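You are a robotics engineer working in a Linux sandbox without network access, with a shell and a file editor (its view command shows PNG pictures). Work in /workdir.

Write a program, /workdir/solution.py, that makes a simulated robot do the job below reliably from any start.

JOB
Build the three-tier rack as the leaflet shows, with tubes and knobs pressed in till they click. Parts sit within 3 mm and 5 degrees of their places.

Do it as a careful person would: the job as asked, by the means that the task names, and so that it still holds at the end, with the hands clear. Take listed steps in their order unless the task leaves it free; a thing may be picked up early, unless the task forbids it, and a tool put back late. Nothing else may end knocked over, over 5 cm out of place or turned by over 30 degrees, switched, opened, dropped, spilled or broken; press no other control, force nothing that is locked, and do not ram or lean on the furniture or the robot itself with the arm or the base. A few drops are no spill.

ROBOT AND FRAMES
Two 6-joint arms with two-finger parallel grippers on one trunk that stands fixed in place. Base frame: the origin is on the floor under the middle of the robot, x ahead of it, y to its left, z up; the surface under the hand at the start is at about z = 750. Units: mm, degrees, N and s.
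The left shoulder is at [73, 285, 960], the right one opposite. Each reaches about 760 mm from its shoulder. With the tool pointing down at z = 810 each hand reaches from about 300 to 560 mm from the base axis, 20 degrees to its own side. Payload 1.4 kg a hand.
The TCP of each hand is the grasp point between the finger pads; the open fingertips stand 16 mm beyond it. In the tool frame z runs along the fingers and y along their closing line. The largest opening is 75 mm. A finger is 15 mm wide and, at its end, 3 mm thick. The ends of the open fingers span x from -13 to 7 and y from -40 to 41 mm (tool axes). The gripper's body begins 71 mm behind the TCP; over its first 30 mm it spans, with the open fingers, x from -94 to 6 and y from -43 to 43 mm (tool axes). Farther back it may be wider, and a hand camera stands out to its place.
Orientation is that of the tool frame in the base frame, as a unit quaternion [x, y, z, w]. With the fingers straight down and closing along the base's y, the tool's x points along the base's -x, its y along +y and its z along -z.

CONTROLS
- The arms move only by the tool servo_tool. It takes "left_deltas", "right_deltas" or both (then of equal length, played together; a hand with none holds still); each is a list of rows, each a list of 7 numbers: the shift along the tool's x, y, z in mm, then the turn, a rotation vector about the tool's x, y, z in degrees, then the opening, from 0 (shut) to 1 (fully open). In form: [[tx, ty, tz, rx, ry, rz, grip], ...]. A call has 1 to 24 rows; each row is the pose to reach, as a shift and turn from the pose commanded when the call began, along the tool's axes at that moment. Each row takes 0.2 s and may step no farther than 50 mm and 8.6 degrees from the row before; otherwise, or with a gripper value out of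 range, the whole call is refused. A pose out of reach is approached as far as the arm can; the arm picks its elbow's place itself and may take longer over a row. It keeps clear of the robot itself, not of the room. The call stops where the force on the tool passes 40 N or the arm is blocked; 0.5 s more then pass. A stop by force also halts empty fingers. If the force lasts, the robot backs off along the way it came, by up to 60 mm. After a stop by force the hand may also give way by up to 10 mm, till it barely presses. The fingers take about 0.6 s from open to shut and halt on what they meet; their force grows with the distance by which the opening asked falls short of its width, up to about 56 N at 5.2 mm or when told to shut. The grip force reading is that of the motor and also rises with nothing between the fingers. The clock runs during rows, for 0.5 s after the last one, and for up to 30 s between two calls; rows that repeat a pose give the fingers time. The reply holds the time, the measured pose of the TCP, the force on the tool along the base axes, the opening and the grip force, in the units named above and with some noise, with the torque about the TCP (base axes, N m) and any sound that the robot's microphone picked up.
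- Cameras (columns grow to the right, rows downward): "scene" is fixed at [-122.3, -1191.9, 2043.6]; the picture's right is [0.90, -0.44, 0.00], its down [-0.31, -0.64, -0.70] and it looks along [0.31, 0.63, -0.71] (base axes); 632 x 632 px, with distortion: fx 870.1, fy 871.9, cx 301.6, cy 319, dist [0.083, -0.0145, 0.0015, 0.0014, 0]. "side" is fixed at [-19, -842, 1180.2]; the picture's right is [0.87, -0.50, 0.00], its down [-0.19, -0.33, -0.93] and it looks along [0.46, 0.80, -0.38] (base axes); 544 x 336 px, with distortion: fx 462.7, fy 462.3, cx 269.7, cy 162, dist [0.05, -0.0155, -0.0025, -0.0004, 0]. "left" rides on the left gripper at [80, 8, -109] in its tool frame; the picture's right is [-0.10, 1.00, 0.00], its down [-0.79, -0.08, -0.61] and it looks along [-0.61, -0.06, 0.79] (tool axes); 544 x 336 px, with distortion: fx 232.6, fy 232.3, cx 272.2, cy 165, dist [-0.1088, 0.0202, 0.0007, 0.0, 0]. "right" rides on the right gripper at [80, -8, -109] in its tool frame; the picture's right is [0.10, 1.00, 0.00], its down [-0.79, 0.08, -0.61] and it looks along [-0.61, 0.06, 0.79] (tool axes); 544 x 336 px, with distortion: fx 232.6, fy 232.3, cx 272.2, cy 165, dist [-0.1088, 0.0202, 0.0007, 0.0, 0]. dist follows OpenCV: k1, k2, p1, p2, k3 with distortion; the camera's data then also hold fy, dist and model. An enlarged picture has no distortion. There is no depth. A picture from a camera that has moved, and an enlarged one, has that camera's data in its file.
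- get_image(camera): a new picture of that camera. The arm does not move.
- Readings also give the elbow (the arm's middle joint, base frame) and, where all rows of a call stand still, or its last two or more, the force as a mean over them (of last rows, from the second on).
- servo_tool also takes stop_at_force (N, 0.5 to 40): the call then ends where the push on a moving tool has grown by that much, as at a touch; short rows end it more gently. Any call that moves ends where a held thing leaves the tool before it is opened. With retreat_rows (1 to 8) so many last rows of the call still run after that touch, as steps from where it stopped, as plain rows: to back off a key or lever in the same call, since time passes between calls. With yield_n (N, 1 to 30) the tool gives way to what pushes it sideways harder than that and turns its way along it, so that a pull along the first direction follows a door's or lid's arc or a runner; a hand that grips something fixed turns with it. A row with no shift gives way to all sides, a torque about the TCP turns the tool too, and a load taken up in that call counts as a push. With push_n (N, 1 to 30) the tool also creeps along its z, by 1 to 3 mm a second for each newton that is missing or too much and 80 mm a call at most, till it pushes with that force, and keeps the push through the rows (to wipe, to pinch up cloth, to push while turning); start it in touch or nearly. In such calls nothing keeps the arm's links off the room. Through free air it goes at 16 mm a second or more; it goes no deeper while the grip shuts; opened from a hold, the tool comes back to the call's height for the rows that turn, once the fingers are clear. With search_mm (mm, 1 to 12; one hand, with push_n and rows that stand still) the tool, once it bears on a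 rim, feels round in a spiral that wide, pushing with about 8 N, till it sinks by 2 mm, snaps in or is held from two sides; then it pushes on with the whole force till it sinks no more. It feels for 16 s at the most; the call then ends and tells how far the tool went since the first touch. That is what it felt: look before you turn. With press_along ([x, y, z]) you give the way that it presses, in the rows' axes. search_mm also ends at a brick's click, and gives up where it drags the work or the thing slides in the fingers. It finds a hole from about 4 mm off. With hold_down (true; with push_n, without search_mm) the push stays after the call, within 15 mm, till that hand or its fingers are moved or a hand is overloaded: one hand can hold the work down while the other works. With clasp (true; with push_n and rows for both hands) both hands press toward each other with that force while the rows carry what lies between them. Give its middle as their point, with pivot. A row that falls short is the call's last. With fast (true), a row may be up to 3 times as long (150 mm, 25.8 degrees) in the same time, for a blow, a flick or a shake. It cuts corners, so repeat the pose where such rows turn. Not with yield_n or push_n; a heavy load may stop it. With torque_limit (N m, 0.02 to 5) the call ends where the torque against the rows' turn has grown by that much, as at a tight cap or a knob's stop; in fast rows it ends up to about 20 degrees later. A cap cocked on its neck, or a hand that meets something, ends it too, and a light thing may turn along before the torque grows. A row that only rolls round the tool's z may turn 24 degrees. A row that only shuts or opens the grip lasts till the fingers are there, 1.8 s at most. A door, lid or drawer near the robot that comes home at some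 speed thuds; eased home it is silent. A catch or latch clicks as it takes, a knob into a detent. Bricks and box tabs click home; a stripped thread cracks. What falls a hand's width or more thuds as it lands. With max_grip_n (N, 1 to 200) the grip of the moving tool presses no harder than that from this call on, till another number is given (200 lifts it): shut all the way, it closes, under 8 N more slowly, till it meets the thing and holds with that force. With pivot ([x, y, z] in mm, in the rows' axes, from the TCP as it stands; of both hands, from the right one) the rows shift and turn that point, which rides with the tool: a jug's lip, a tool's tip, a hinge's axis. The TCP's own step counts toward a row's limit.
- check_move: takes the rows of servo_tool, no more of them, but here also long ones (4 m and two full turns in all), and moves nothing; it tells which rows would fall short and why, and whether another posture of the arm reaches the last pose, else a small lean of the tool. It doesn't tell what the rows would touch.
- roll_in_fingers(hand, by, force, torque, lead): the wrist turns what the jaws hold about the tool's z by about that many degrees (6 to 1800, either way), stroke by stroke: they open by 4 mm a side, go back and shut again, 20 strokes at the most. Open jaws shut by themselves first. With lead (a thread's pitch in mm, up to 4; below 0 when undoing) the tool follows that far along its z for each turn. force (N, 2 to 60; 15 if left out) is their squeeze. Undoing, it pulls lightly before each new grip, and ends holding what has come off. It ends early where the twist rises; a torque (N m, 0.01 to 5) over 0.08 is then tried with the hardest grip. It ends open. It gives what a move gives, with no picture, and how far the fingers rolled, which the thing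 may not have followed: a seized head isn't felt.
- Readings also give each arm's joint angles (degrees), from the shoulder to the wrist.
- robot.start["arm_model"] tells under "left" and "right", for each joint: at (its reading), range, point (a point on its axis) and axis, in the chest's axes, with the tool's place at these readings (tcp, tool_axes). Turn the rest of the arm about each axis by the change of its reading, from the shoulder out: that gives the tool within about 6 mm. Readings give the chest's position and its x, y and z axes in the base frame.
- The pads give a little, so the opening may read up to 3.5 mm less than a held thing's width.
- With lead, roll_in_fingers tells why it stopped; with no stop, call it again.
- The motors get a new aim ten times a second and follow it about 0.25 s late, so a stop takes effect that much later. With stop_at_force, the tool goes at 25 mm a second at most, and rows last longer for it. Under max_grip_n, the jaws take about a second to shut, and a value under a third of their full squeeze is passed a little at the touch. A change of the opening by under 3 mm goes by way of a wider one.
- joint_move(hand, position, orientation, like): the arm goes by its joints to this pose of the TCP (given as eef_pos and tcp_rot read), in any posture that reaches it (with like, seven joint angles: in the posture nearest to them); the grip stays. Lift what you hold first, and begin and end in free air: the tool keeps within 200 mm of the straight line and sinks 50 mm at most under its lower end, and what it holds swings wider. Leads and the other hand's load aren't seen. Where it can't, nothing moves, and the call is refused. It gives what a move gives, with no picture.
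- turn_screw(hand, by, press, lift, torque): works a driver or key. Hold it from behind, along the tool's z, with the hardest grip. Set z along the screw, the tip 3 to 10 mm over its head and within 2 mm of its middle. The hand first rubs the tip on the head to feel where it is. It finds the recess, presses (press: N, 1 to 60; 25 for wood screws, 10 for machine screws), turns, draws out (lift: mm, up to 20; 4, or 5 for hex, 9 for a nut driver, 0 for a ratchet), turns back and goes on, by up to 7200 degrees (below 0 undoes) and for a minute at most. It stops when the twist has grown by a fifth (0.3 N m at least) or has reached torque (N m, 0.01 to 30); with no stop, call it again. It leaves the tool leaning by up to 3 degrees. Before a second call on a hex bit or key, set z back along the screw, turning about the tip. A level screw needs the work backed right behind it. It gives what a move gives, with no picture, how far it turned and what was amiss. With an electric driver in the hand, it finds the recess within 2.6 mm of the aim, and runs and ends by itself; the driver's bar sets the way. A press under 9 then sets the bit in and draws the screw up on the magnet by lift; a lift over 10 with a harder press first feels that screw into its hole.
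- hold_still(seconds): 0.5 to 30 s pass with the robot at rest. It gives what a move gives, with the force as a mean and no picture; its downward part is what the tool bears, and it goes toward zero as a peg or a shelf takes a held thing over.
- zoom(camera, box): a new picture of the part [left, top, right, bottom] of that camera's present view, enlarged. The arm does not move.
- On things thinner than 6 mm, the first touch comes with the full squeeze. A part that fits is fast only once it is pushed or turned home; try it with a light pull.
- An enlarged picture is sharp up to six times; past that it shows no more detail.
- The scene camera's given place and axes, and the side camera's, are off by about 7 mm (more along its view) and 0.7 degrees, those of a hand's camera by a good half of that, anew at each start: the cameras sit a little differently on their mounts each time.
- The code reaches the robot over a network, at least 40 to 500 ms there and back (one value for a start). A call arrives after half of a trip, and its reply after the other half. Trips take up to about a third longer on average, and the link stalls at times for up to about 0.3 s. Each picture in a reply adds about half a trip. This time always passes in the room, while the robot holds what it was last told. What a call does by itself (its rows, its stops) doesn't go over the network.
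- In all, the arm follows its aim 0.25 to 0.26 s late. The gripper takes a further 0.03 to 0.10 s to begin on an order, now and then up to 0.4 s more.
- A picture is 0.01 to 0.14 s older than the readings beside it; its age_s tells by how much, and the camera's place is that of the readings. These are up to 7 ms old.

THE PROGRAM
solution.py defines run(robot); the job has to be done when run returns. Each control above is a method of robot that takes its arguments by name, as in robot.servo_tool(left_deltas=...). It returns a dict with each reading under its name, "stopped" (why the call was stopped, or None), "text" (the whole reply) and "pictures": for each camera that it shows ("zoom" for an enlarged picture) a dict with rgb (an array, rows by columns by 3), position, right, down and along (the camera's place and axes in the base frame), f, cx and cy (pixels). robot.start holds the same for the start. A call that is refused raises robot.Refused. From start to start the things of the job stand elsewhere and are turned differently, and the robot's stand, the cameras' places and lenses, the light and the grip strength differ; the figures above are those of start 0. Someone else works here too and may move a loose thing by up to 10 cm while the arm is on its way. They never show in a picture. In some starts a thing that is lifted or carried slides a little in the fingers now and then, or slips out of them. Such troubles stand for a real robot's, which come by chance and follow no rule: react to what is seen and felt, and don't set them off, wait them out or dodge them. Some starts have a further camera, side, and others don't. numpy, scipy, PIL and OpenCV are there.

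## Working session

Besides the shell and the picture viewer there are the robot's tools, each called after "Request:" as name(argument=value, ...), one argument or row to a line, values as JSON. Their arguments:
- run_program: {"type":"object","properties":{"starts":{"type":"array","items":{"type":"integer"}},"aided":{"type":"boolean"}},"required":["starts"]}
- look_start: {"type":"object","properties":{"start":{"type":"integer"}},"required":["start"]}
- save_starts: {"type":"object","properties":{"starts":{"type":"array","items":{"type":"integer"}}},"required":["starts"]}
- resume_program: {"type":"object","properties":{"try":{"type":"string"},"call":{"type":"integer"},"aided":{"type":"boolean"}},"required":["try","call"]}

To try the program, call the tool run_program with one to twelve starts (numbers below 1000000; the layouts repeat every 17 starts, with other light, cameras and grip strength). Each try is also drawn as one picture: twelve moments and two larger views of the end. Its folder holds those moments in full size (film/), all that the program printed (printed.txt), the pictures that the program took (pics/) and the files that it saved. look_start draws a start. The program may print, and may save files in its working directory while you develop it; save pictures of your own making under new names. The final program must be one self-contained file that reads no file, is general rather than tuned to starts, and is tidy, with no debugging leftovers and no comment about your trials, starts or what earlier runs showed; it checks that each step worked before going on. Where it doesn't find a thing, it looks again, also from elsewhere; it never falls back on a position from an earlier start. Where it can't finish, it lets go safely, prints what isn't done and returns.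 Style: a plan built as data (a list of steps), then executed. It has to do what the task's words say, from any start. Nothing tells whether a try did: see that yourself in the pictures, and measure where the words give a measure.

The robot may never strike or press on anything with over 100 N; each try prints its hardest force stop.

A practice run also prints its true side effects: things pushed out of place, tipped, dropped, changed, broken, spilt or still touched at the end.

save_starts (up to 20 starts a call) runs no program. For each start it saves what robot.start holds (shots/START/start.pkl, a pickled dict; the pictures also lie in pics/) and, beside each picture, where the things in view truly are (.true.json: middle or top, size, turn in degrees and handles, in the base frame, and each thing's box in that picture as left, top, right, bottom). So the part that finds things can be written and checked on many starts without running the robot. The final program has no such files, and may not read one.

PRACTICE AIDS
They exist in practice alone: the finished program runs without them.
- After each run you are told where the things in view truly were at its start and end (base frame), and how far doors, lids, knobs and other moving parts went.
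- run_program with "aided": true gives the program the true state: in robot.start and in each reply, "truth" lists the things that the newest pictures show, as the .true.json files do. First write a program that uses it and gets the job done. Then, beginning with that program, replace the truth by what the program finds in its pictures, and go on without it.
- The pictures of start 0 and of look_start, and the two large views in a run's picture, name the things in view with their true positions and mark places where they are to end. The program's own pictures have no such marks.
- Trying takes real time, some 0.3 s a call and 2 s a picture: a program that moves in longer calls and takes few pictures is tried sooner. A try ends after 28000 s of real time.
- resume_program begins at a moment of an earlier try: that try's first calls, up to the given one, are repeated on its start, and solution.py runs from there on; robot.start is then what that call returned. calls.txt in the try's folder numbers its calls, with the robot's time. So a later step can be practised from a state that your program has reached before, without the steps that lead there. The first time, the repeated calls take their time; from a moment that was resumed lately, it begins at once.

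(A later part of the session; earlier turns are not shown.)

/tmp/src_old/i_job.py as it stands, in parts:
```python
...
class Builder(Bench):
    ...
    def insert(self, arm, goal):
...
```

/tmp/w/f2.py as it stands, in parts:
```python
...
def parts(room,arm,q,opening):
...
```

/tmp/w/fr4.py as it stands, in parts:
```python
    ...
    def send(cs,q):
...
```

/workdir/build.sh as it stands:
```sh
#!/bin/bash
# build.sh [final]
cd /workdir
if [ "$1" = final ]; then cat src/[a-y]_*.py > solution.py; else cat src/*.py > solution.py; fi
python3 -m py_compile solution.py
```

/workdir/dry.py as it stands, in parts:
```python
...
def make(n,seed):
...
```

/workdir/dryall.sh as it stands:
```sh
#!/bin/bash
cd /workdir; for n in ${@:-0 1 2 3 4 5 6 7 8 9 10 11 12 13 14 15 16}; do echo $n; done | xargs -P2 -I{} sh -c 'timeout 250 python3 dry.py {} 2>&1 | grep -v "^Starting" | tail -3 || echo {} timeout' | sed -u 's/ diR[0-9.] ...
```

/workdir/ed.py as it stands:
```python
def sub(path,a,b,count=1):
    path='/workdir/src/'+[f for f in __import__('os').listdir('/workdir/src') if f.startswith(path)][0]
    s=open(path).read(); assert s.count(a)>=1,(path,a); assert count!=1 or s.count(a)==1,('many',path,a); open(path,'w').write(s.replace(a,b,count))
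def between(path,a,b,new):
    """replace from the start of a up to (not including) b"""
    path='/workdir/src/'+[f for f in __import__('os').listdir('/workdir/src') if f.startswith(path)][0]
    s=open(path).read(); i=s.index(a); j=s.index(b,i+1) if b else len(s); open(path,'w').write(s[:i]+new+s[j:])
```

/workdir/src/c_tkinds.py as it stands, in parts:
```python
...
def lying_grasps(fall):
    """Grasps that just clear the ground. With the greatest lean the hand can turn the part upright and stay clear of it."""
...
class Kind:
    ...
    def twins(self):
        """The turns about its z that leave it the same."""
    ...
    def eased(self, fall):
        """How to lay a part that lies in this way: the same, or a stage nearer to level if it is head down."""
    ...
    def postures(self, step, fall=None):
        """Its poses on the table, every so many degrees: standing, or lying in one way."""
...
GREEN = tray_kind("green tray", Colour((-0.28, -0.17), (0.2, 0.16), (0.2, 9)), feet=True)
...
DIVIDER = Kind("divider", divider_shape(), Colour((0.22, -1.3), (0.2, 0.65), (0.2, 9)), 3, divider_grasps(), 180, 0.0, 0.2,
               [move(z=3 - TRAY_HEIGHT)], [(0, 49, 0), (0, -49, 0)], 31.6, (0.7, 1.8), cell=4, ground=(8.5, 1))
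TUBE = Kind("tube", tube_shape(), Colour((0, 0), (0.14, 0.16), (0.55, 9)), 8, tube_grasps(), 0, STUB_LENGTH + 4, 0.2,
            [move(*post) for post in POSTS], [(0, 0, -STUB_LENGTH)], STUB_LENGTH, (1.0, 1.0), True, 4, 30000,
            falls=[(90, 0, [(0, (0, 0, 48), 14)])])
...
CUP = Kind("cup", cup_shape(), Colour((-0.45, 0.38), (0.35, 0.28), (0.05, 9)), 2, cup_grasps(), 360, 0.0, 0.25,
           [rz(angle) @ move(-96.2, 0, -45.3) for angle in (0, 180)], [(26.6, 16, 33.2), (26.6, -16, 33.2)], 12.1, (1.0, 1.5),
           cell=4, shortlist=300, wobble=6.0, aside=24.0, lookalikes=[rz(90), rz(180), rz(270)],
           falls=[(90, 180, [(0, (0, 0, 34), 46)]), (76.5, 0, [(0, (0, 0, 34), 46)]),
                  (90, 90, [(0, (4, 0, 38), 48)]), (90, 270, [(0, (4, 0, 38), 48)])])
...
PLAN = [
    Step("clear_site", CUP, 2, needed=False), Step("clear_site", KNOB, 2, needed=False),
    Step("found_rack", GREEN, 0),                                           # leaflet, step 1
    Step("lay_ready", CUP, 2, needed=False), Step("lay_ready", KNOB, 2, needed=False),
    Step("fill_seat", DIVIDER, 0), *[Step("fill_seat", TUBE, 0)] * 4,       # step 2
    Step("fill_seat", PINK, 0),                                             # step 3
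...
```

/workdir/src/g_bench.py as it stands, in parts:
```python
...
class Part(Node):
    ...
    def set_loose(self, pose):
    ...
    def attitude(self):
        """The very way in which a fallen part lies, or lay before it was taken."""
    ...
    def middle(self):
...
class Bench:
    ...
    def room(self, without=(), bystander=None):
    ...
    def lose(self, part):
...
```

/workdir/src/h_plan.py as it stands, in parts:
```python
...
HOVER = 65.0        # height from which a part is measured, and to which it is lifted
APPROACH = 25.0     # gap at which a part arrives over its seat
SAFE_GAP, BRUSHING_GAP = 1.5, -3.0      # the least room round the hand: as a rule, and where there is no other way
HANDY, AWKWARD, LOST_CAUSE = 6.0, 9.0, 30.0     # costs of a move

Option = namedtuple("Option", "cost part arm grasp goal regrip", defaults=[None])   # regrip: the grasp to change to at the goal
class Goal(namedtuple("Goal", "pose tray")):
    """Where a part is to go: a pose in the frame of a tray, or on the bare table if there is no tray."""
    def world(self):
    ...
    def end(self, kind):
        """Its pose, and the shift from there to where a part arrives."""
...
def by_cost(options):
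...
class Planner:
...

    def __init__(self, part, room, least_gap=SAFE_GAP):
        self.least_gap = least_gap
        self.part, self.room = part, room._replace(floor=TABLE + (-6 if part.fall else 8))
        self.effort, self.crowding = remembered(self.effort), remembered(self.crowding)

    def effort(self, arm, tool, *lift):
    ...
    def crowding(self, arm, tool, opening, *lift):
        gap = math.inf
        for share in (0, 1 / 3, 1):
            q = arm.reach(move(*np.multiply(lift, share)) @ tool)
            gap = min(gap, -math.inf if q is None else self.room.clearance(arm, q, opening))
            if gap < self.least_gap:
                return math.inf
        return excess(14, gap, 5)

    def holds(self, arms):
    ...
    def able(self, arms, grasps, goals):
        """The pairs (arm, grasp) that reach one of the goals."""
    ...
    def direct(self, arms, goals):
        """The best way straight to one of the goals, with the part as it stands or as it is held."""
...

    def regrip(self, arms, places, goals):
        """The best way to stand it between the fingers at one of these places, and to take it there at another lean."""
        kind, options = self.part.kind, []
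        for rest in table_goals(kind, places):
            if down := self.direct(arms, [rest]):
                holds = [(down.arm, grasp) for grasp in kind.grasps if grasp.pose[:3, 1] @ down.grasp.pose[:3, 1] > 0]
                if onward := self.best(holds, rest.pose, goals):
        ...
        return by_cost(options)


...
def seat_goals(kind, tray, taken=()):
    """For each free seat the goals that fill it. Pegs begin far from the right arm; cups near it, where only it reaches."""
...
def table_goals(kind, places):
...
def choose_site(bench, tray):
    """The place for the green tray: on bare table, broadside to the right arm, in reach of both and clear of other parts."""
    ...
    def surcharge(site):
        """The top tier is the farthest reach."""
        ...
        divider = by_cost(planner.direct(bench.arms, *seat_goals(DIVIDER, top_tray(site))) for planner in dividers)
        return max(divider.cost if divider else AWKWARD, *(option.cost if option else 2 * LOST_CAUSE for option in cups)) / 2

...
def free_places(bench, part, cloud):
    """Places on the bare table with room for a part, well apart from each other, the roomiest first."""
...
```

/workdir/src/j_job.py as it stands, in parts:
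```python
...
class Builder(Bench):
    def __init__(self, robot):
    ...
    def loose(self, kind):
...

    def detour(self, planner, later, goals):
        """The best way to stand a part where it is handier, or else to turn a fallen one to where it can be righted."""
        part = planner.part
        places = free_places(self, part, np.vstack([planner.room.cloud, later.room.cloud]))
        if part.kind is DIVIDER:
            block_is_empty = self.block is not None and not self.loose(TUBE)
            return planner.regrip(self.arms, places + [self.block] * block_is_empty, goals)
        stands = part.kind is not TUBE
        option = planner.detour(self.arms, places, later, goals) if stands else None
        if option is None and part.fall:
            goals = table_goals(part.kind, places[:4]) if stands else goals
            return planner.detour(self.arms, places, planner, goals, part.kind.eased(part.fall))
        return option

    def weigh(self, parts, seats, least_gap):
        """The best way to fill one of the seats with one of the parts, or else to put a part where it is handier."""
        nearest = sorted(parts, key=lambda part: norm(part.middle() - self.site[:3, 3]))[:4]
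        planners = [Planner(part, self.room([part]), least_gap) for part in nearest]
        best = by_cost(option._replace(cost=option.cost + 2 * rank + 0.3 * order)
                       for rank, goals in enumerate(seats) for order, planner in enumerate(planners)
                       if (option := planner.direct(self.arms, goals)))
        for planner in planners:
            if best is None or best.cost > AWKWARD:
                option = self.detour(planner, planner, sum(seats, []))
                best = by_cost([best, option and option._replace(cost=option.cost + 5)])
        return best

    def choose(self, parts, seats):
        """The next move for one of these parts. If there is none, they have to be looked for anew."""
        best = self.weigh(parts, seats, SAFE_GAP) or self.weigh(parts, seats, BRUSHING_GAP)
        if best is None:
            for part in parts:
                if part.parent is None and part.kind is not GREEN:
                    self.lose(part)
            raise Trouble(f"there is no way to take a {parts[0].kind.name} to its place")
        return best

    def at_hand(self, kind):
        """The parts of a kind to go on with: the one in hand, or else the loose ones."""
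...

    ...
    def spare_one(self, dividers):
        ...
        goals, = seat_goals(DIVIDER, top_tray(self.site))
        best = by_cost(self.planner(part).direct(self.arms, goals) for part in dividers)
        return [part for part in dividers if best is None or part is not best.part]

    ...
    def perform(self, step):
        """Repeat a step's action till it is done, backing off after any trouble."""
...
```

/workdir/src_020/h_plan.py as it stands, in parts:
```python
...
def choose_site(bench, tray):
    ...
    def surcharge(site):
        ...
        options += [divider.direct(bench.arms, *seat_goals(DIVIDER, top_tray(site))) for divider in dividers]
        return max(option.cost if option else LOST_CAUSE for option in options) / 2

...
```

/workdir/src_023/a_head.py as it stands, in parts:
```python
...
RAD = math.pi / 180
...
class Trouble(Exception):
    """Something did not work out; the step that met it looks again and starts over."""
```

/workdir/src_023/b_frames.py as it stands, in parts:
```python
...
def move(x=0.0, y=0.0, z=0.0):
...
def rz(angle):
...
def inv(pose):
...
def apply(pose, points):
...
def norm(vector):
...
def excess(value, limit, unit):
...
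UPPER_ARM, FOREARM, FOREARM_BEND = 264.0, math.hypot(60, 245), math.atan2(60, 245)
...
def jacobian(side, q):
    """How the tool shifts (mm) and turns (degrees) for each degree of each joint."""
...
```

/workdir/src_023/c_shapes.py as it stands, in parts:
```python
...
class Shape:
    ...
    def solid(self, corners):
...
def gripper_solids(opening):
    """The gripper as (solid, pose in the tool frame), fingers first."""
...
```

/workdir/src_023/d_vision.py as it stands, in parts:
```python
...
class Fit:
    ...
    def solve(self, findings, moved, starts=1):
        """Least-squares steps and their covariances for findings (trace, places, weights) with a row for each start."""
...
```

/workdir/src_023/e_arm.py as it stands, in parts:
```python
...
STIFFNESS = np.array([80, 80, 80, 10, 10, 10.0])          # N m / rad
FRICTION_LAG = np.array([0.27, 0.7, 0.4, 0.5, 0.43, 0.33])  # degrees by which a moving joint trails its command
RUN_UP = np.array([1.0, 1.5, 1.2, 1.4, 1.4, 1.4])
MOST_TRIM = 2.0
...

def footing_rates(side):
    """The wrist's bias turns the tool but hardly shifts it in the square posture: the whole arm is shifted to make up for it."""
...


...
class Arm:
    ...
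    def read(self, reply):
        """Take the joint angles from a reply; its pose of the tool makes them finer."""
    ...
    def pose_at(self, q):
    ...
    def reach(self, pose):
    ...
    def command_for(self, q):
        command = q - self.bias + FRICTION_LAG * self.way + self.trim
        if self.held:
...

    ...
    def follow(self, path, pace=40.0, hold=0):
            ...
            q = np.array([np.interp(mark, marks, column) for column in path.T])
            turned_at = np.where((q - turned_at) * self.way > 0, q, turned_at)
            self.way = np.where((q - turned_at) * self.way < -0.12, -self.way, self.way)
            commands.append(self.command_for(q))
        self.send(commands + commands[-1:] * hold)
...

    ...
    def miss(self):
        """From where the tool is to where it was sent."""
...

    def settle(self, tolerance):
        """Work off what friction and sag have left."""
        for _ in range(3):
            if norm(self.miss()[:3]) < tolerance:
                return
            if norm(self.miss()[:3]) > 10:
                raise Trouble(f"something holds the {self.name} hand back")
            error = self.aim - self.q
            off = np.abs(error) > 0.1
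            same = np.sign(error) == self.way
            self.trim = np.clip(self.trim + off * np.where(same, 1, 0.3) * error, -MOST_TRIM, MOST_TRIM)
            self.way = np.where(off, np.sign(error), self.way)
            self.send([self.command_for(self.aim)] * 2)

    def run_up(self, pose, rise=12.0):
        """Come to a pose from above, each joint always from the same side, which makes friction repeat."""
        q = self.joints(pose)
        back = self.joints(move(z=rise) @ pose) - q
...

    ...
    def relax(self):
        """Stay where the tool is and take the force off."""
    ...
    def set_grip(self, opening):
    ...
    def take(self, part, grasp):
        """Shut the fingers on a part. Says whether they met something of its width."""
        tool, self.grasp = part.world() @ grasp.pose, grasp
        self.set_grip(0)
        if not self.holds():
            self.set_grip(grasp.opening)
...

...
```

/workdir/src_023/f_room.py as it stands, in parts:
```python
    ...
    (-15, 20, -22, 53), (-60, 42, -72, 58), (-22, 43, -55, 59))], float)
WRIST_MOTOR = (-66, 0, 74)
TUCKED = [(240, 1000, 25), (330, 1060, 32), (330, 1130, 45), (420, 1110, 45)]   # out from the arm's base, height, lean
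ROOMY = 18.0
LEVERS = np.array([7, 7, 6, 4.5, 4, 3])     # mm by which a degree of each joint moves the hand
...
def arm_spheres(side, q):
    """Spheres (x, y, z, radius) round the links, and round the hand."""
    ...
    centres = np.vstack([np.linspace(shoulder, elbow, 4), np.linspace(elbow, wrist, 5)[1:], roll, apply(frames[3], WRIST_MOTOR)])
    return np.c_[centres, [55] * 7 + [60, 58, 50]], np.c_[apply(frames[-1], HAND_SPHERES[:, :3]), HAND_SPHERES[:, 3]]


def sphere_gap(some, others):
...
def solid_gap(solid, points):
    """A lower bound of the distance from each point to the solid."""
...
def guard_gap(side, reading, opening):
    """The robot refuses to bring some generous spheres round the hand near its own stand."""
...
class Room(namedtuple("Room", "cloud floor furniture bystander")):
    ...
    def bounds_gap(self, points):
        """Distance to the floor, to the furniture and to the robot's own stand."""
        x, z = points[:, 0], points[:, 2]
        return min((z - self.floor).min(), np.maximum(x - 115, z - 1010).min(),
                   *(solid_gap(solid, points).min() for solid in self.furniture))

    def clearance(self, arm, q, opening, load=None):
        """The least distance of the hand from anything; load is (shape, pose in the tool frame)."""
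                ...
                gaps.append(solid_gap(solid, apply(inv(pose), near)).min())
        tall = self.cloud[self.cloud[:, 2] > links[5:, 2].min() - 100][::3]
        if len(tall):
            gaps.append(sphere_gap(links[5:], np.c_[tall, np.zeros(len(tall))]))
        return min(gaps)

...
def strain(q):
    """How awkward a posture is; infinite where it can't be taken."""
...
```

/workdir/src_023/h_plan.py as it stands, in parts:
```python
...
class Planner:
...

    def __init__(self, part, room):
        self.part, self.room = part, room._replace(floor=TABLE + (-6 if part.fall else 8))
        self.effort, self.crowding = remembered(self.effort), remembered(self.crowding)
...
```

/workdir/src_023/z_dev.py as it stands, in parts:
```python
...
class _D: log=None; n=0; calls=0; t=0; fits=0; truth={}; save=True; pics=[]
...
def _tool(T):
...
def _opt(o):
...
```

```bash
cd /workdir; cp -r src src_024; cat > /tmp/w/e.py <<'EOF'
import sys;sys.path.insert(0,'/workdir')
from ed import *
# 1. settle
sub('e_','''FRICTION_LAG = np.array([0.27, 0.7, 0.4, 0.5, 0.43, 0.33])  # degrees by which a moving joint trails its command
''','')
sub('e_','''def footing_rates(side):''','''def friction_lag(q):
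    """Degrees by which each moving joint trails its command. The shoulder's friction grows with the arm's reach."""
    out = UPPER_ARM * math.sin(q[1] * RAD) + FOREARM * math.sin((q[1] + q[2]) * RAD - FOREARM_BEND)
    return np.array([0.27, 0.17 + abs(out) / 680, 0.47, 0.45, 0.39, 0.33])


def footing_rates(side):''')
sub('e_','FRICTION_LAG * self.way','friction_lag(q) * self.way')
sub('e_','''            turned_at = np.where((q - turned_at) * self.way > 0, q, turned_at)
            self.way = np.where((q - turned_at) * self.way < -0.12, -self.way, self.way)
''','''            self.way = np.where(np.abs(q - turned_at) > 0.12, np.sign(q - turned_at), self.way)
            turned_at = np.where((q - turned_at) * self.way > 0, q, turned_at)
''')
between('e_','    def settle(self','    def run_up','''    def settle(self, tolerance):
        """Work off what friction has left. Only the joints that matter are moved, harder each time that they stay short."""
        weights, urge, self.way = np.array([1, 1, 1, 2, 2, 2]), np.zeros(6), np.zeros(6)
        for tries in range(9):
            distance = norm(self.miss()[:3])
            if distance < tolerance * (1 + 0.15 * tries):
                return
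            if distance > 12:
                break
            rates = jacobian(self.side, self.q) * weights[:, None]
            error = np.linalg.solve(rates.T @ rates + 2 * np.eye(6), rates.T @ (self.miss() * weights))
            way = np.sign(error) * (np.abs(error) * (norm(rates[:3].T) + 1) > 0.7)
            urge, self.way = (way == self.way) * np.minimum(urge + np.abs(error) / 2, MOST_TRIM), way
            self.send([self.command_for(self.q + way * (np.abs(error) + urge))])
        raise Trouble(f"something holds the {self.name} hand back")

''')
sub('e_','''        tool, self.grasp = part.world() @ grasp.pose, grasp
        self.set_grip(0)''','''        tool, self.grasp = part.world() @ grasp.pose, grasp
        self.relax()
        self.set_grip(0)''')
# 2. links
sub('f_','[55] * 7 + [60, 58, 50]]','LINK_RADII]')
sub('f_','WRIST_MOTOR = (-66, 0, 74)\n','WRIST_MOTOR = (-66, 0, 74)\nLINK_RADII = (55, 55, 55, 70, 68, 60, 55, 60, 58, 50)   # upper arm, elbow, forearm, wrist\n')
sub('f_','''links[5:, 2].min() - 100][::3]''','''links[2:, 2].min() - 100][::3]''')
sub('f_','''sphere_gap(links[5:], np.c_''','''sphere_gap(links[2:], np.c_''')
# 4. stand
sub('f_','''        """Distance to the floor, to the furniture and to the robot's own stand."""
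        x, z = points[:, 0], points[:, 2]
        return min((z - self.floor).min(), np.maximum(x - 115, z - 1010).min(),
                   *(solid_gap(solid, points).min() for solid in self.furniture))
''','''        """Distance to the floor, to the furniture, and to the plate and the columns on which the arms stand."""
        x, y, z = points.T
        plate, columns = np.maximum(x - 115, z - 848), np.maximum(np.hypot(x - 60, np.abs(y) - 300) - 60, z - 1010)
        return min(gap.min() for gap in (z - self.floor, plate, columns, *(solid_gap(solid, points) for solid in self.furniture)))
''')
# 3. planner
sub('h_','''SAFE_GAP, BRUSHING_GAP = 1.5, -3.0      # the least room round the hand: as a rule, and where there is no other way
HANDY, AWKWARD, LOST_CAUSE = 6.0, 9.0, 30.0     # costs of a move
''','''SAFE_GAP, BRUSHING_GAP = 1.5, -3.0      # the least room round the hand: as a rule, and where there is no other way
HANDY, AWKWARD, BRUSHING, LOST_CAUSE = 6.0, 9.0, 16.0, 50.0     # costs of a move
''')
sub('h_','''    def __init__(self, part, room, least_gap=SAFE_GAP):
        self.least_gap = least_gap
''','''    def __init__(self, part, room):
''')
sub('h_','''            if gap < self.least_gap:
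                return math.inf
        return excess(14, gap, 5)
''','''            if gap < BRUSHING_GAP:
                return math.inf
        return excess(14, gap, 5) + BRUSHING * (gap < SAFE_GAP)
''')
between('h_','    def detour(self','    def regrip','''    def rests(self, places, fall=None):
        return [move(*place) @ posture for place in places for posture in self.part.kind.postures(30, fall)]

    def rest_goals(self, rest):
        return [Goal(rest @ twin, None) for twin in self.part.kind.twins()]

    def detour(self, arms, places, later, goals, fall=None):
        """The best way to stand or lay it at one of these places, counting in how the later planner gets on to the goals."""
        start, rests = self.start(), self.rests(places, fall)
        holds = [(arm, grasp) for arm, grasp in self.holds(arms)
                 if start is None or self.crowding(arm, start @ grasp.pose, grasp.opening, 0, 0, HOVER) < math.inf]
        later_holds = later.able(arms, lying_grasps(fall) if fall else self.part.kind.grasps, goals)

        def weigh(rest, roughly=False):
            option = self.best(holds, start, self.rest_goals(rest), roughly)
            onward = option and later.best(later_holds, rest, goals, roughly)
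            return onward and option._replace(cost=option.cost / 2 + onward.cost)

        rough = [(option.cost, i) for i, rest in enumerate(rests) if (option := weigh(rest, True))]
        best = None
        for tried, (cost, i) in enumerate(sorted(rough)):
            if best and (cost > best.cost - 0.5 or tried > 60):
                break
            best = by_cost([best, weigh(rests[i])])
        return best

    def long_detour(self, arms, places, later, goals):
        """The best first move of three; the second is to one of the rests from which the later planner gets on best."""
        holds, rests = later.able(arms, self.part.kind.grasps, goals), self.rests(places)
        ranked = sorted((option.cost, i) for i, rest in enumerate(rests) if (option := later.best(holds, rest, goals)))[:8]
        stages = [goal for _, i in ranked for goal in self.rest_goals(rests[i])]
        option = self.detour(arms, places, self, stages)
        return option and option._replace(cost=option.cost + ranked[-1][0])

''')
sub('h_','''option.cost if option else 2 * LOST_CAUSE for''','''option.cost if option else LOST_CAUSE for''')
between('j_','    def detour(self','    def at_hand','''    def detour(self, planner, later, goals):
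        """The best way to stand a part where it is handier, or at least elsewhere, or to turn it to where it can be righted."""
        arms, part, kind = self.arms, planner.part, planner.part.kind
        places = free_places(self, part, np.vstack([planner.room.cloud, later.room.cloud]))
        if kind is DIVIDER:
            block_is_empty = self.block is not None and not self.loose(TUBE)
            return planner.regrip(arms, places + [self.block] * block_is_empty, goals)
        if kind is not TUBE:
            if option := planner.detour(arms, places, later, goals) or planner.long_detour(arms, places, later, goals):
                return option
            goals = table_goals(kind, [place for place in places if norm(place - part.middle()) > 60])
            if option := planner.direct(arms, goals):
                return option._replace(cost=option.cost + LOST_CAUSE)
        if part.fall:
            return planner.detour(arms, places, planner, goals[:48], kind.eased(part.fall))
        return None

    def choose(self, parts, seats):
        """The next move for one of these parts, into a seat or to a handier place. If there is none, they are looked for anew."""
        nearest = sorted(parts, key=lambda part: norm(part.middle() - self.site[:3, 3]))[:4]
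        planners = [self.planner(part) for part in nearest]
        best = by_cost(option._replace(cost=option.cost + 2 * rank + 0.3 * order)
                       for rank, goals in enumerate(seats) for order, planner in enumerate(planners)
                       if (option := planner.direct(self.arms, goals)))
        for planner in planners:
            if best is None or best.cost > AWKWARD:
                option = self.detour(planner, planner, sum(seats, []))
                best = by_cost([best, option and option._replace(cost=option.cost + 5)])
        if best is None:
            for part in parts:
                if part.parent is None and part.kind is not GREEN:
                    self.lose(part)
            raise Trouble(f"there is no way to take a {parts[0].kind.name} to its place")
        return best

''')
EOF
python3 /tmp/w/e.py && ./build.sh && grep -n "goals\[:48\]" -B12 -A3 src/j_job.py | head -5; cat dry2.py | head -40
```

```text
28-        arms, part, kind = self.arms, planner.part, planner.part.kind
29-        places = free_places(self, part, np.vstack([planner.room.cloud, later.room.cloud]))
30-        if kind is DIVIDER:
31-            block_is_empty = self.block is not None and not self.loose(TUBE)
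32-            return planner.regrip(arms, places + [self.block] * block_is_empty, goals)
"""dry2.py: fallen parts in the kinematic dry run"""
from dry import *
def case(n,kind,pose,upto):
    LOG.clear();t=time.time();b=make(n,0);S._D.n=-1;res='ok'
    b.site=choose_site(b,b.loose(GREEN)[0])
    for step in PLAN[:upto]:
        if step.needed:b.perform(step)
    keep=pickle.dumps(0)
    for p in b.loose(kind)[1:]:b.parts.remove(p)
    p=b.loose(kind)[0];p.set_loose(pose);LOG.clear()
    try:b.perform(PLAN[upto])
    except (Trouble,SystemExit) as e:res='FAIL '+str(e)
    print(n,kind.name,res,f'{time.time()-t:.0f}s');[print('  ',l[:170]) for l in LOG if l.startswith(('PICK','TROUBLE'))]
S.rack=None
w=sys.argv[1]
if w=='a':
    case(6,KNOB,move(604,-90,750)@rz(-164)@laid(KNOB.shape,ry(125)),18)
    case(6,KNOB,move(350,-350,750)@KNOB.falls[2].pose,18)
if w=='b':
    case(0,CUP,move(480,-60,750)@rz(40)@CUP.falls[2].pose,22)
    case(0,TUBE,move(480,-60,750)@rz(40)@TUBE.falls[0].pose,6)
```

```bash
cd /workdir; cat > /tmp/w/e.py <<'EOF'
import sys;sys.path.insert(0,'/workdir')
from ed import *
between('j_','''            goals = table_goals(kind, [place for''','''    def choose(self''','''            if option := planner.direct(arms, table_goals(kind, [p for p in places if norm(p - part.middle()) > 60])):
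                return option._replace(cost=option.cost + LOST_CAUSE)
            goals = table_goals(kind, places[:4])
        return part.fall and planner.detour(arms, places, planner, goals, kind.eased(part.fall))

''')
EOF
python3 /tmp/w/e.py && ./build.sh && (time ./dryall.sh) 2>&1 | cut -c1-260
```

```text
0 ok step 24 28s sim 833s site [340. -10.] 150 noview [] cuR2.7* cuR2.5* grL1.1* cuR3.5* piL1.4 crL2.0 diR0.6 knR3.1 knR3.7 knR3.3 knR3.9 cuR2.2 cuR2.4 set()
1 ok step 24 30s sim 838s site [ 320.   80.] -30 noview [] cuL6.6* grL1.0* cuL4.3* diR0.9 tuL0.1 tuR0.4 tuR0.1 tuR1.1 piL0.6 crL1.2 diR21.1* knL2.5 knR3.8 knR3.7 knR4.5 cuL5.5 cuR4.2 set()
3 ok step 24 45s sim 795s site [340. -10.] -45 noview [] grL0.9* cuL0.8* cuL5.1* piL1.8 crL2.2 diR0.4 knR4.1 knR5.4 knR4.4 knR9.0 cuR0.8 cuL4.9 set()
2 ok step 24 56s sim 820s site [ 320.   80.] -30 noview [] knL2.7* grL0.7* cuL5.6* cuL4.4* piL0.5 crL1.4 diR1.2 knL3.9 knL3.9 knR4.4 knL4.7 cuL5.5 cuR3.8 set()
4 ok step 24 56s sim 833s site [350.  -0.] -45 noview [] cuL4.6* knL2.2* grL0.9* cuR3.0* piL0.4 crL2.2 diR0.6 knR3.5 knR3.4 knL3.6 knR5.4 cuR1.9 cuR4.1 set()
5 ok step 24 68s sim 825s site [ 330.   10.] 150 noview [] grL0.7* cuL7.6* cuL7.1* cuR2.1* piL1.5 crL1.4 diR0.6 knR3.5 knR3.2 knR3.1 knR7.6 cuR4.2 cuL7.0 set()
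6 ok step 24 66s sim 832s site [ 330.   30.] 150 noview [] knL2.2* grL0.8* cuL3.0* knL3.1* piL1.6 crL0.6 diR0.8 knL4.2 knR3.9 knR4.6 knL3.5 cuR4.3 cuL5.8 set()
7 ok step 24 75s sim 863s site [ 340.   10.] -30 noview [] cuR2.5* knL2.6* grR1.6* cuL2.6* knL2.4* piL1.9 crL0.8 diR0.7 knR4.1 knR3.2 knL4.9 knL3.5 cuR2.7 cuR2.0 set()
8 ok step 24 70s sim 841s site [ 340.   20.] -45 noview [] cuL1.5* knL2.3* grL0.9* cuL6.2* piL1.9 crL2.2 diR5.5* knL4.2 knR3.6 knR4.3 knR3.8 cuR0.9 cuL4.9 set()
10 ok step 24 34s sim 808s site [ 330.   20.] 150 noview [] cuL5.6* grL1.4* cuL3.0* piL1.8 crL2.0 diR0.7 knR4.1 knR3.2 knR3.5 knR3.9 cuR4.4 cuL5.5 set()
9 ok step 24 76s sim 866s site [ 340.    0.] 135 noview [] cuL5.0* cuR1.2* knL2.2* grL0.8* piL1.9 crL0.5 diR0.5 knR3.1 knR4.3 knL3.6 knR13.2* knR3.7 cuR1.0 cuL4.9 set()
11 ok step 24 31s sim 807s site [ 340.    0.] 135 noview [] cuL5.3* grL1.9* cuL1.0* piL1.8 crL2.2 diR0.5 knR3.1 knR3.0 knL3.4 knR3.9 cuR0.9 cuL4.9 set()
12 ok step 24 85s sim 826s site [ 320.   90.] -30 noview [] grL0.8* cuL11.2* knL5.3* diR0.7 tuL0.1 tuR0.5 tuR0.1 tuR1.2 piL1.5 crL1.2 diR5.7* knL3.7 knL4.0 knR3.1 knR6.6 cuL6.1 cuR5.8 set()
13 ok step 24 77s sim 839s site [340. -10.] 150 noview [] cuL5.9* grL1.2* cuR7.2* knR3.1* piL1.8 crL2.1 diR0.6 knR3.3 knR3.9 knR3.5 knR6.5 cuL5.9 cuR5.8 set()
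14 ok step 24 78s sim 853s site [ 320.   20.] 150 noview [] cuR5.3* grL0.8* cuL9.6* knL2.6* piL0.5 crL1.3 diR6.5* knR4.0 knL3.9 knR3.5 knR4.7 cuR5.0 cuR6.9 set()
15 ok step 24 83s sim 801s site [360.  -0.] 135 noview [] knL2.2* grL0.8* cuR2.3* piL0.4 crL1.9 diR0.7 knR3.4 knR5.0 knL5.6 knR6.3 cuR4.1 cuL7.5 set()
16 ok step 24 41s sim 802s site [ 360.    0.] -45 noview [] grL1.3* cuR2.2* cuL6.3* piL0.4 crL2.3 diR0.7 knR3.2 knR3.0 knR3.4 knR7.0 cuR2.1 cuL5.0 set()

real	8m31.762s
user	16m40.043s
sys	0m2.003s
```

```bash
cd /workdir; cat > /tmp/w/d3.py <<'EOF'
import sys;sys.path.insert(0,'/workdir')
from dry import *
n=int(sys.argv[1]);upto=int(sys.argv[2])
b=make(n,0);S._D.n=-1
b.site=choose_site(b,b.loose(GREEN)[0])
for step in PLAN[:upto]:b.perform(step)
for l in LOG:
    if l.startswith('PICK') and 'divider' in l:print(l)
p=b.loose(DIVIDER)[0];pl=b.planner(p);goals,=seat_goals(DIVIDER,b.trays[2])
o=pl.direct(b.arms,goals);print('direct',o and S._opt(o))
o=b.detour(pl,pl,goals);print('detour',o and S._opt(o),o and S._tool(o.goal.world()@o.regrip.pose))
for arm in b.arms:
  for g in DIVIDER.grasps:
    for goal in goals:
        pose,lift=goal.end(DIVIDER);T=pose@g.pose;e=pl.effort(arm,T,*lift)
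        if e<99:
            q=arm.reach(T);l,h=arm_spheres(arm.side,q);c=pl.room.cloud
            print(arm.name,S._tool(T),f'eff {e:.1f} crowd {pl.crowding(arm,T,g.release,*lift):.1f} links',[round(sphere_gap(l[i:i+1],np.c_[c,0*c[:,0]])) for i in range(2,10)],'pick',f'{pl.effort(arm,p.world()@g.pose,0,0,HOVER):.1f}')
print(free_places(b,p,pl.room.cloud))
EOF
python3 /tmp/w/d3.py 1 17 | cut -c1-250
```

```text
PICK divider at [ 295. -150.  781.] right cost 0.9 pick [ 293.3 -150.   796.8] hd 0 lean 12 place [ 319.2   78.6  795.8] hd 60 lean 12 seat
PICK divider at [ 295. -220.  781.] right cost 1.4 pick [ 293.3 -220.   796.8] hd 0 lean 12 place [ 319.2   78.6  908.8] hd 60 lean 12 seat
direct None
detour divider at [295. -80. 781.] right cost 16.1 pick [296.1 -80.  796.9] hd 0 lean 8 place [ 482.5 -148.9  810.9] hd 90 lean 8 TABLE [ 482.5 -154.1  809.9] hd 90 lean 31
right [  317.9    76.4  1020.9] hd 60 lean 31 eff 0.0 crowd 0.0 links [278, 268, 228, 202, 186, 175, 111, 158] pick inf
right [  317.6    75.8  1020.4] hd 60 lean 37 eff 0.0 crowd 0.0 links [297, 296, 251, 218, 192, 169, 105, 155] pick inf
right [  317.2    75.2  1019.8] hd 60 lean 44 eff 0.0 crowd 0.0 links [316, 323, 273, 234, 198, 163, 98, 148] pick inf
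right [  317.9    76.4  1020.9] hd 60 lean 31 eff 0.0 crowd 0.0 links [278, 268, 228, 202, 186, 175, 111, 158] pick 0.7
right [  317.6    75.8  1020.4] hd 60 lean 37 eff 0.0 crowd 0.0 links [297, 296, 251, 218, 192, 169, 105, 155] pick 0.9
right [  317.2    75.2  1019.8] hd 60 lean 44 eff 0.0 crowd 0.0 links [316, 323, 273, 234, 198, 163, 98, 148] pick 1.2
[array([ 560.,  120.,  750.]), array([ 605.,  285.,  750.]), array([ 305.,  270.,  750.]), array([ 575.,  165.,  750.]), array([ 230.,  270.,  750.]), array([ 515.,  135.,  750.]), array([ 590.,   75.,  750.]), array([ 350.,  225.,  750.]), array([ 6
```

```bash
cd /workdir; cat >> /tmp/w/d3.py <<'EOF'
def parts(pl,arm,T,o):
    q=arm.reach(T);l,h=arm_spheres(arm.side,q);c=pl.room.cloud;R=pl.room
    tool=arm.pose_at(q);loc=apply(inv(tool),c)
    g=[(round(solid_gap(s,apply(inv(p),loc)).min()),c[solid_gap(s,apply(inv(p),loc)).argmin()].round()) for s,p in gripper_solids(o)]
    return f'all {R.clearance(arm,q,o):.0f} guard {guard_gap(arm.side,q-arm.bias,o):.0f} own {sphere_gap(np.vstack([l[-3:],h]),l[:3])+10:.0f} bounds {R.bounds_gap(apply(tool,np.vstack([apply(pose, solid.skin) for solid, pose in gripper_solids(o)]))):.0f} cloud {min(g,key=lambda x:x[0])} links {sphere_gap(l[2:],np.c_[c,0*c[:,0]]):.0f}'
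arm=b.arms[1]
for g in DIVIDER.grasps:
    T=p.world()@g.pose
    if strain(arm.reach(T))<99:print(S._tool(T),f'{strain(arm.reach(T)):.1f}',parts(pl,arm,T,22))
for g in (o.grasp,o.regrip):
    T=o.goal.world()@g.pose;print(S._tool(T),f'{strain(arm.reach(T)):.1f}',parts(pl,arm,T,22))
EOF
python3 /tmp/w/d3.py 1 17 | tail -n +12| cut -c1-250
```

```text
[296.1 -80.  796.9] hd 0 lean 8 0.2 all 9 guard 88 own 153 bounds 22 cloud (10, array([ 288., -103.,  786.])) links 8
[294.7 -80.  797. ] hd -0 lean 2 0.3 all -10 guard 60 own 150 bounds 24 cloud (10, array([ 288., -103.,  786.])) links -15
[293.3 -80.  796.8] hd 0 lean 12 0.3 all -17 guard 31 own 136 bounds 25 cloud (9, array([ 288., -103.,  786.])) links -17
[292.1 -80.  796.5] hd 0 lean 21 0.5 all -4 guard 5 own 125 bounds 24 cloud (9, array([ 288., -103.,  786.])) links -5
[291.5 -80.  796.2] hd 0 lean 26 0.6 all -9 guard -9 own 119 bounds 19 cloud (9, array([ 288., -103.,  786.])) links 4
[290.9 -80.  795.9] hd 0 lean 31 0.7 all -23 guard -23 own 112 bounds 14 cloud (9, array([ 288., -103.,  786.])) links 12
[290.2 -80.  795.4] hd 0 lean 37 0.9 all -30 guard -30 own 100 bounds 9 cloud (9, array([ 288., -103.,  786.])) links 21
[289.4 -80.  794.8] hd 0 lean 44 1.2 all -30 guard -30 own 86 bounds 2 cloud (9, array([ 288., -103.,  786.])) links 33
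[ 482.5 -148.9  810.9] hd 90 lean 8 0.7 all 20 guard 238 own 211 bounds 36 cloud (20, array([ 453., -140.,  772.])) links 67
[ 482.5 -154.1  809.9] hd 90 lean 31 1.6 all 14 guard 238 own 185 bounds 14 cloud (20, array([ 453., -160.,  772.])) links 145
```

```bash
cd /workdir; python3 - <<'EOF'
from ed import *
sub('j_','best = by_cost(self.planner(part).direct(self.arms, goals) for part in dividers)','best = by_cost(self.planner(part, foresee=True).direct(self.arms, goals) for part in dividers)')
EOF
./build.sh && ./dryall.sh 1 8 12 14 2 0 | cut -c1-260; cd /workdir; (python3 dry2.py a; python3 dry2.py b) 2>&1 | cut -c1-200
```

```text
1 ok step 24 32s sim 838s site [ 320.   80.] -30 noview [] cuL6.6* grL1.0* cuL4.3* diR0.9 tuL0.1 tuR0.4 tuR0.1 tuR1.1 piL0.6 crL1.2 diR21.1* knL2.5 knR3.8 knR3.7 knR4.5 cuL5.5 cuR4.2 set()
8 ok step 24 63s sim 841s site [ 340.   20.] -45 noview [] cuL1.5* knL2.3* grL0.9* cuL6.2* piL1.9 crL2.2 diR5.5* knL4.2 knR3.6 knR4.3 knR3.8 cuR0.9 cuL4.9 set()
12 ok step 24 75s sim 826s site [ 320.   90.] -30 noview [] grL0.8* cuL11.2* knL5.3* diR0.7 tuL0.1 tuR0.5 tuR0.1 tuR1.2 piL1.5 crL1.2 diR5.7* knL3.7 knL4.0 knR3.1 knR6.6 cuL6.1 cuR5.8 set()
14 ok step 24 74s sim 853s site [ 320.   20.] 150 noview [] cuR5.3* grL0.8* cuL9.6* knL2.6* piL0.5 crL1.3 diR6.5* knR4.0 knL3.9 knR3.5 knR4.7 cuR5.0 cuR6.9 set()
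2 ok step 24 62s sim 820s site [ 320.   80.] -30 noview [] knL2.7* grL0.7* cuL5.6* cuL4.4* piL0.5 crL1.4 diR1.2 knL3.9 knL3.9 knR4.4 knL4.7 cuL5.5 cuR3.8 set()
0 ok step 24 33s sim 833s site [340. -10.] 150 noview [] cuR2.7* cuR2.5* grL1.1* cuR3.5* piL1.4 crL2.0 diR0.6 knR3.1 knR3.7 knR3.3 knR3.9 cuR2.2 cuR2.4 set()
6 knob ok 45s
   PICK knob at [604.  -90.  763.9] right cost 18.3 pick [596.3 -92.2 767.8] hd 16 lean 45 place [555.5 -12.5 766.3] hd -63 lean 22 TABLE
   PICK knob at [560. -15. 755.] left cost 9.8 pick [554.   -4.7 763.9] hd -60 lean 45 place [ 354.5  262.7  778.4] hd 60 lean 45 TABLE
   PICK knob at [ 350.   255.   762.5] left cost 4.4 pick [ 346.1  253.6  780.4] hd 20 lean 31 place [  420.     23.1  1038.4] hd -30 lean 31 seat
Starting over: there is no way to take a knob to its place
6 knob FAIL SEARCH TROUBLE Trouble('there is no way to take a knob to its place') fill_seat|choose a step 14 35s
   TROUBLE Trouble('there is no way to take a knob to its place') fill_seat|choose
Starting over: there is no way to take a cup to its place
0 cup FAIL SEARCH TROUBLE Trouble('there is no way to take a cup to its place') fill_seat|choose b step 18 39s
   TROUBLE Trouble('there is no way to take a cup to its place') fill_seat|choose
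0 tube ok 9s
   PICK tube at [480. -60. 757.] right cost 9.5 pick [484.9 -55.9 768.9] hd 40 lean 21 place [ 455.  -128.6  768.9] hd 90 lean 21 TABLE
   PICK tube at [ 455. -135.  753.] left cost 6.6 pick [ 455.  -115.1  764.4] hd -90 lean 38 place [437.5  -8.2 848.9] hd 70 lean 52 seat
```

```bash
cd /workdir; cp solution.py /tmp/w/sol_new.py; cat src_024/*.py > solution.py; (python3 dry2.py a > /tmp/w/a.txt 2>&1 &  python3 dry2.py b > /tmp/w/b.txt 2>&1; wait); cut -c1-200 /tmp/w/a.txt /tmp/w/b.txt; ./build.sh
```

```text
6 knob ok 41s
   PICK knob at [604.  -90.  763.9] right cost 16.1 pick [596.3 -92.2 767.8] hd 16 lean 45 place [555.5 -12.5 766.3] hd -63 lean 22 TABLE
   PICK knob at [560. -15. 755.] left cost 9.3 pick [554.   -4.7 763.9] hd -60 lean 45 place [ 354.5  262.7  778.4] hd 60 lean 45 TABLE
   PICK knob at [ 350.   255.   762.5] left cost 4.4 pick [ 346.1  253.6  780.4] hd 20 lean 31 place [  420.     23.1  1038.4] hd -30 lean 31 seat
6 knob ok 40s
   PICK knob at [ 350.  -350.   765.5] right cost 36.2 pick [ 347.3 -350.   768.9] hd 0 lean 21 place [ 276.3 -345.   768. ] hd 0 lean 34 TABLE
   PICK knob at [ 275.  -345.   759.9] right cost 40.0 pick [ 272.3 -345.   764.2] hd -0 lean 2 place [ 335.1 -360.2  764. ] hd -60 lean 33 TABLE
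   PICK knob at [ 335. -360.  755.] right cost 10.8 pick [ 329.1 -349.8  763.8] hd -60 lean 45 place [ 336.5 -368.6  778.3] hd -80 lean 45 TABLE
   PICK knob at [ 335.  -360.   762.5] right cost 6.8 pick [ 332.6 -355.8  779.9] hd -60 lean 37 place [  420.5    17.3  1037.9] hd 50 lean 37 seat
Starting over: there is no way to take a cup to its place
0 cup FAIL SEARCH TROUBLE Trouble('there is no way to take a cup to its place') fill_seat|choose b step 18 22s
   TROUBLE Trouble('there is no way to take a cup to its place') fill_seat|choose
0 tube ok 8s
   PICK tube at [480. -60. 757.] right cost 9.5 pick [484.9 -55.9 768.9] hd 40 lean 21 place [ 455.  -128.6  768.9] hd 90 lean 21 TABLE
   PICK tube at [ 455. -135.  753.] left cost 6.6 pick [ 455.  -115.1  764.4] hd -90 lean 38 place [437.5  -8.2 848.9] hd 70 lean 52 seat
```

```bash
cd /workdir; python3 - <<'EOF'
from ed import *
sub('h_','''    def regrip(self''','''    def elsewhere(self, arms, places, fall=None):
        """The easiest way to stand or lay it at some other place, with no plan for what comes then."""
        places = [place for place in places if norm(place - self.part.middle()) > 60][:12]
        option = self.direct(arms, [goal for rest in self.rests(places, fall) for goal in self.rest_goals(rest)])
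        return option and option._replace(cost=option.cost + LOST_CAUSE)

    def regrip(self''')
between('j_','''        if kind is not TUBE:
            if option''','''    def choose(self''','''        option = None
        if kind is not TUBE:
            option = (planner.detour(arms, places, later, goals) or planner.long_detour(arms, places, later, goals)
                      or planner.elsewhere(arms, places))
            goals = table_goals(kind, places[:4])
        if part.fall and not option:
            fall = kind.eased(part.fall)
            option = planner.detour(arms, places, planner, goals, fall) or planner.elsewhere(arms, places, fall)
        return option

''')
EOF
./build.sh; cat > /tmp/w/d4.py <<'EOF'
import sys;sys.path.insert(0,'/workdir')
from dry import *
b=make(0,0);S._D.n=-1
b.site=choose_site(b,b.loose(GREEN)[0])
for step in PLAN[:22]:
    if step.needed:b.perform(step)
p=b.loose(CUP)[0];p.set_loose(move(480,-60,750)@rz(40)@CUP.falls[2].pose)
pl=b.planner(p)
exec('def parts'+open('/tmp/w/d3.py').read().split('def parts')[1].split('arm=b.arms')[0])
print(len(lying_grasps(p.attitude())))
for arm,g in pl.holds(b.arms):
    T=p.world()@g.pose;print(arm.name,S._tool(T),g.opening,parts(pl,arm,T,g.opening))
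EOF
(python3 dry2.py a > /tmp/w/a.txt 2>&1 &  python3 /tmp/w/d4.py > /tmp/w/b.txt 2>&1; wait); cut -c1-200 /tmp/w/a.txt /tmp/w/b.txt
```

```text
6 knob ok 61s
   PICK knob at [604.  -90.  763.9] right cost 18.3 pick [596.3 -92.2 767.8] hd 16 lean 45 place [555.5 -12.5 766.3] hd -63 lean 22 TABLE
   PICK knob at [560. -15. 755.] left cost 9.8 pick [554.   -4.7 763.9] hd -60 lean 45 place [ 354.5  262.7  778.4] hd 60 lean 45 TABLE
   PICK knob at [ 350.   255.   762.5] left cost 4.4 pick [ 346.1  253.6  780.4] hd 20 lean 31 place [  420.     23.1  1038.4] hd -30 lean 31 seat
6 knob ok 91s
   PICK knob at [ 350.  -350.   765.5] right cost 61.2 pick [ 345.9 -350.   768.8] hd 0 lean 31 place [560.  -15.4 769.1] hd -90 lean 24 TABLE
   PICK knob at [560.  -15.  759.9] left cost 12.0 pick [560.   -6.9 763.8] hd -90 lean 45 place [ 481.2   92.2  766.8] hd -30 lean 10 TABLE
   PICK knob at [ 485.   90.  755.] left cost 9.1 pick [ 474.8   95.9  763.8] hd -30 lean 45 place [ 354.4  262.6  778.3] hd 60 lean 45 TABLE
   PICK knob at [ 350.   255.   762.5] left cost 4.4 pick [ 346.1  253.6  780.4] hd 20 lean 31 place [  420.     23.1  1038.4] hd -30 lean 31 seat
12
right [489.8 -51.8 778.9] hd 40 lean 12 68 all -26 guard 227 own 195 bounds 21 cloud (-1, array([439., -19., 838.])) links -26
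right [489.1 -52.4 778.6] hd 40 lean 21 68 all -37 guard 213 own 195 bounds 20 cloud (-1, array([439., -19., 838.])) links -37
right [488.4 -53.  778.1] hd 40 lean 31 68 all -38 guard 202 own 175 bounds 20 cloud (-5, array([396., -89., 954.])) links -40
right [487.9 -53.3 777.7] hd 40 lean 38 68 all -32 guard 197 own 162 bounds 20 cloud (-8, array([406., -84., 905.])) links -35
right [487.5 -53.7 777.2] hd 40 lean 45 68 all -26 guard 193 own 150 bounds 20 cloud (-15, array([400., -96., 905.])) links -26
```

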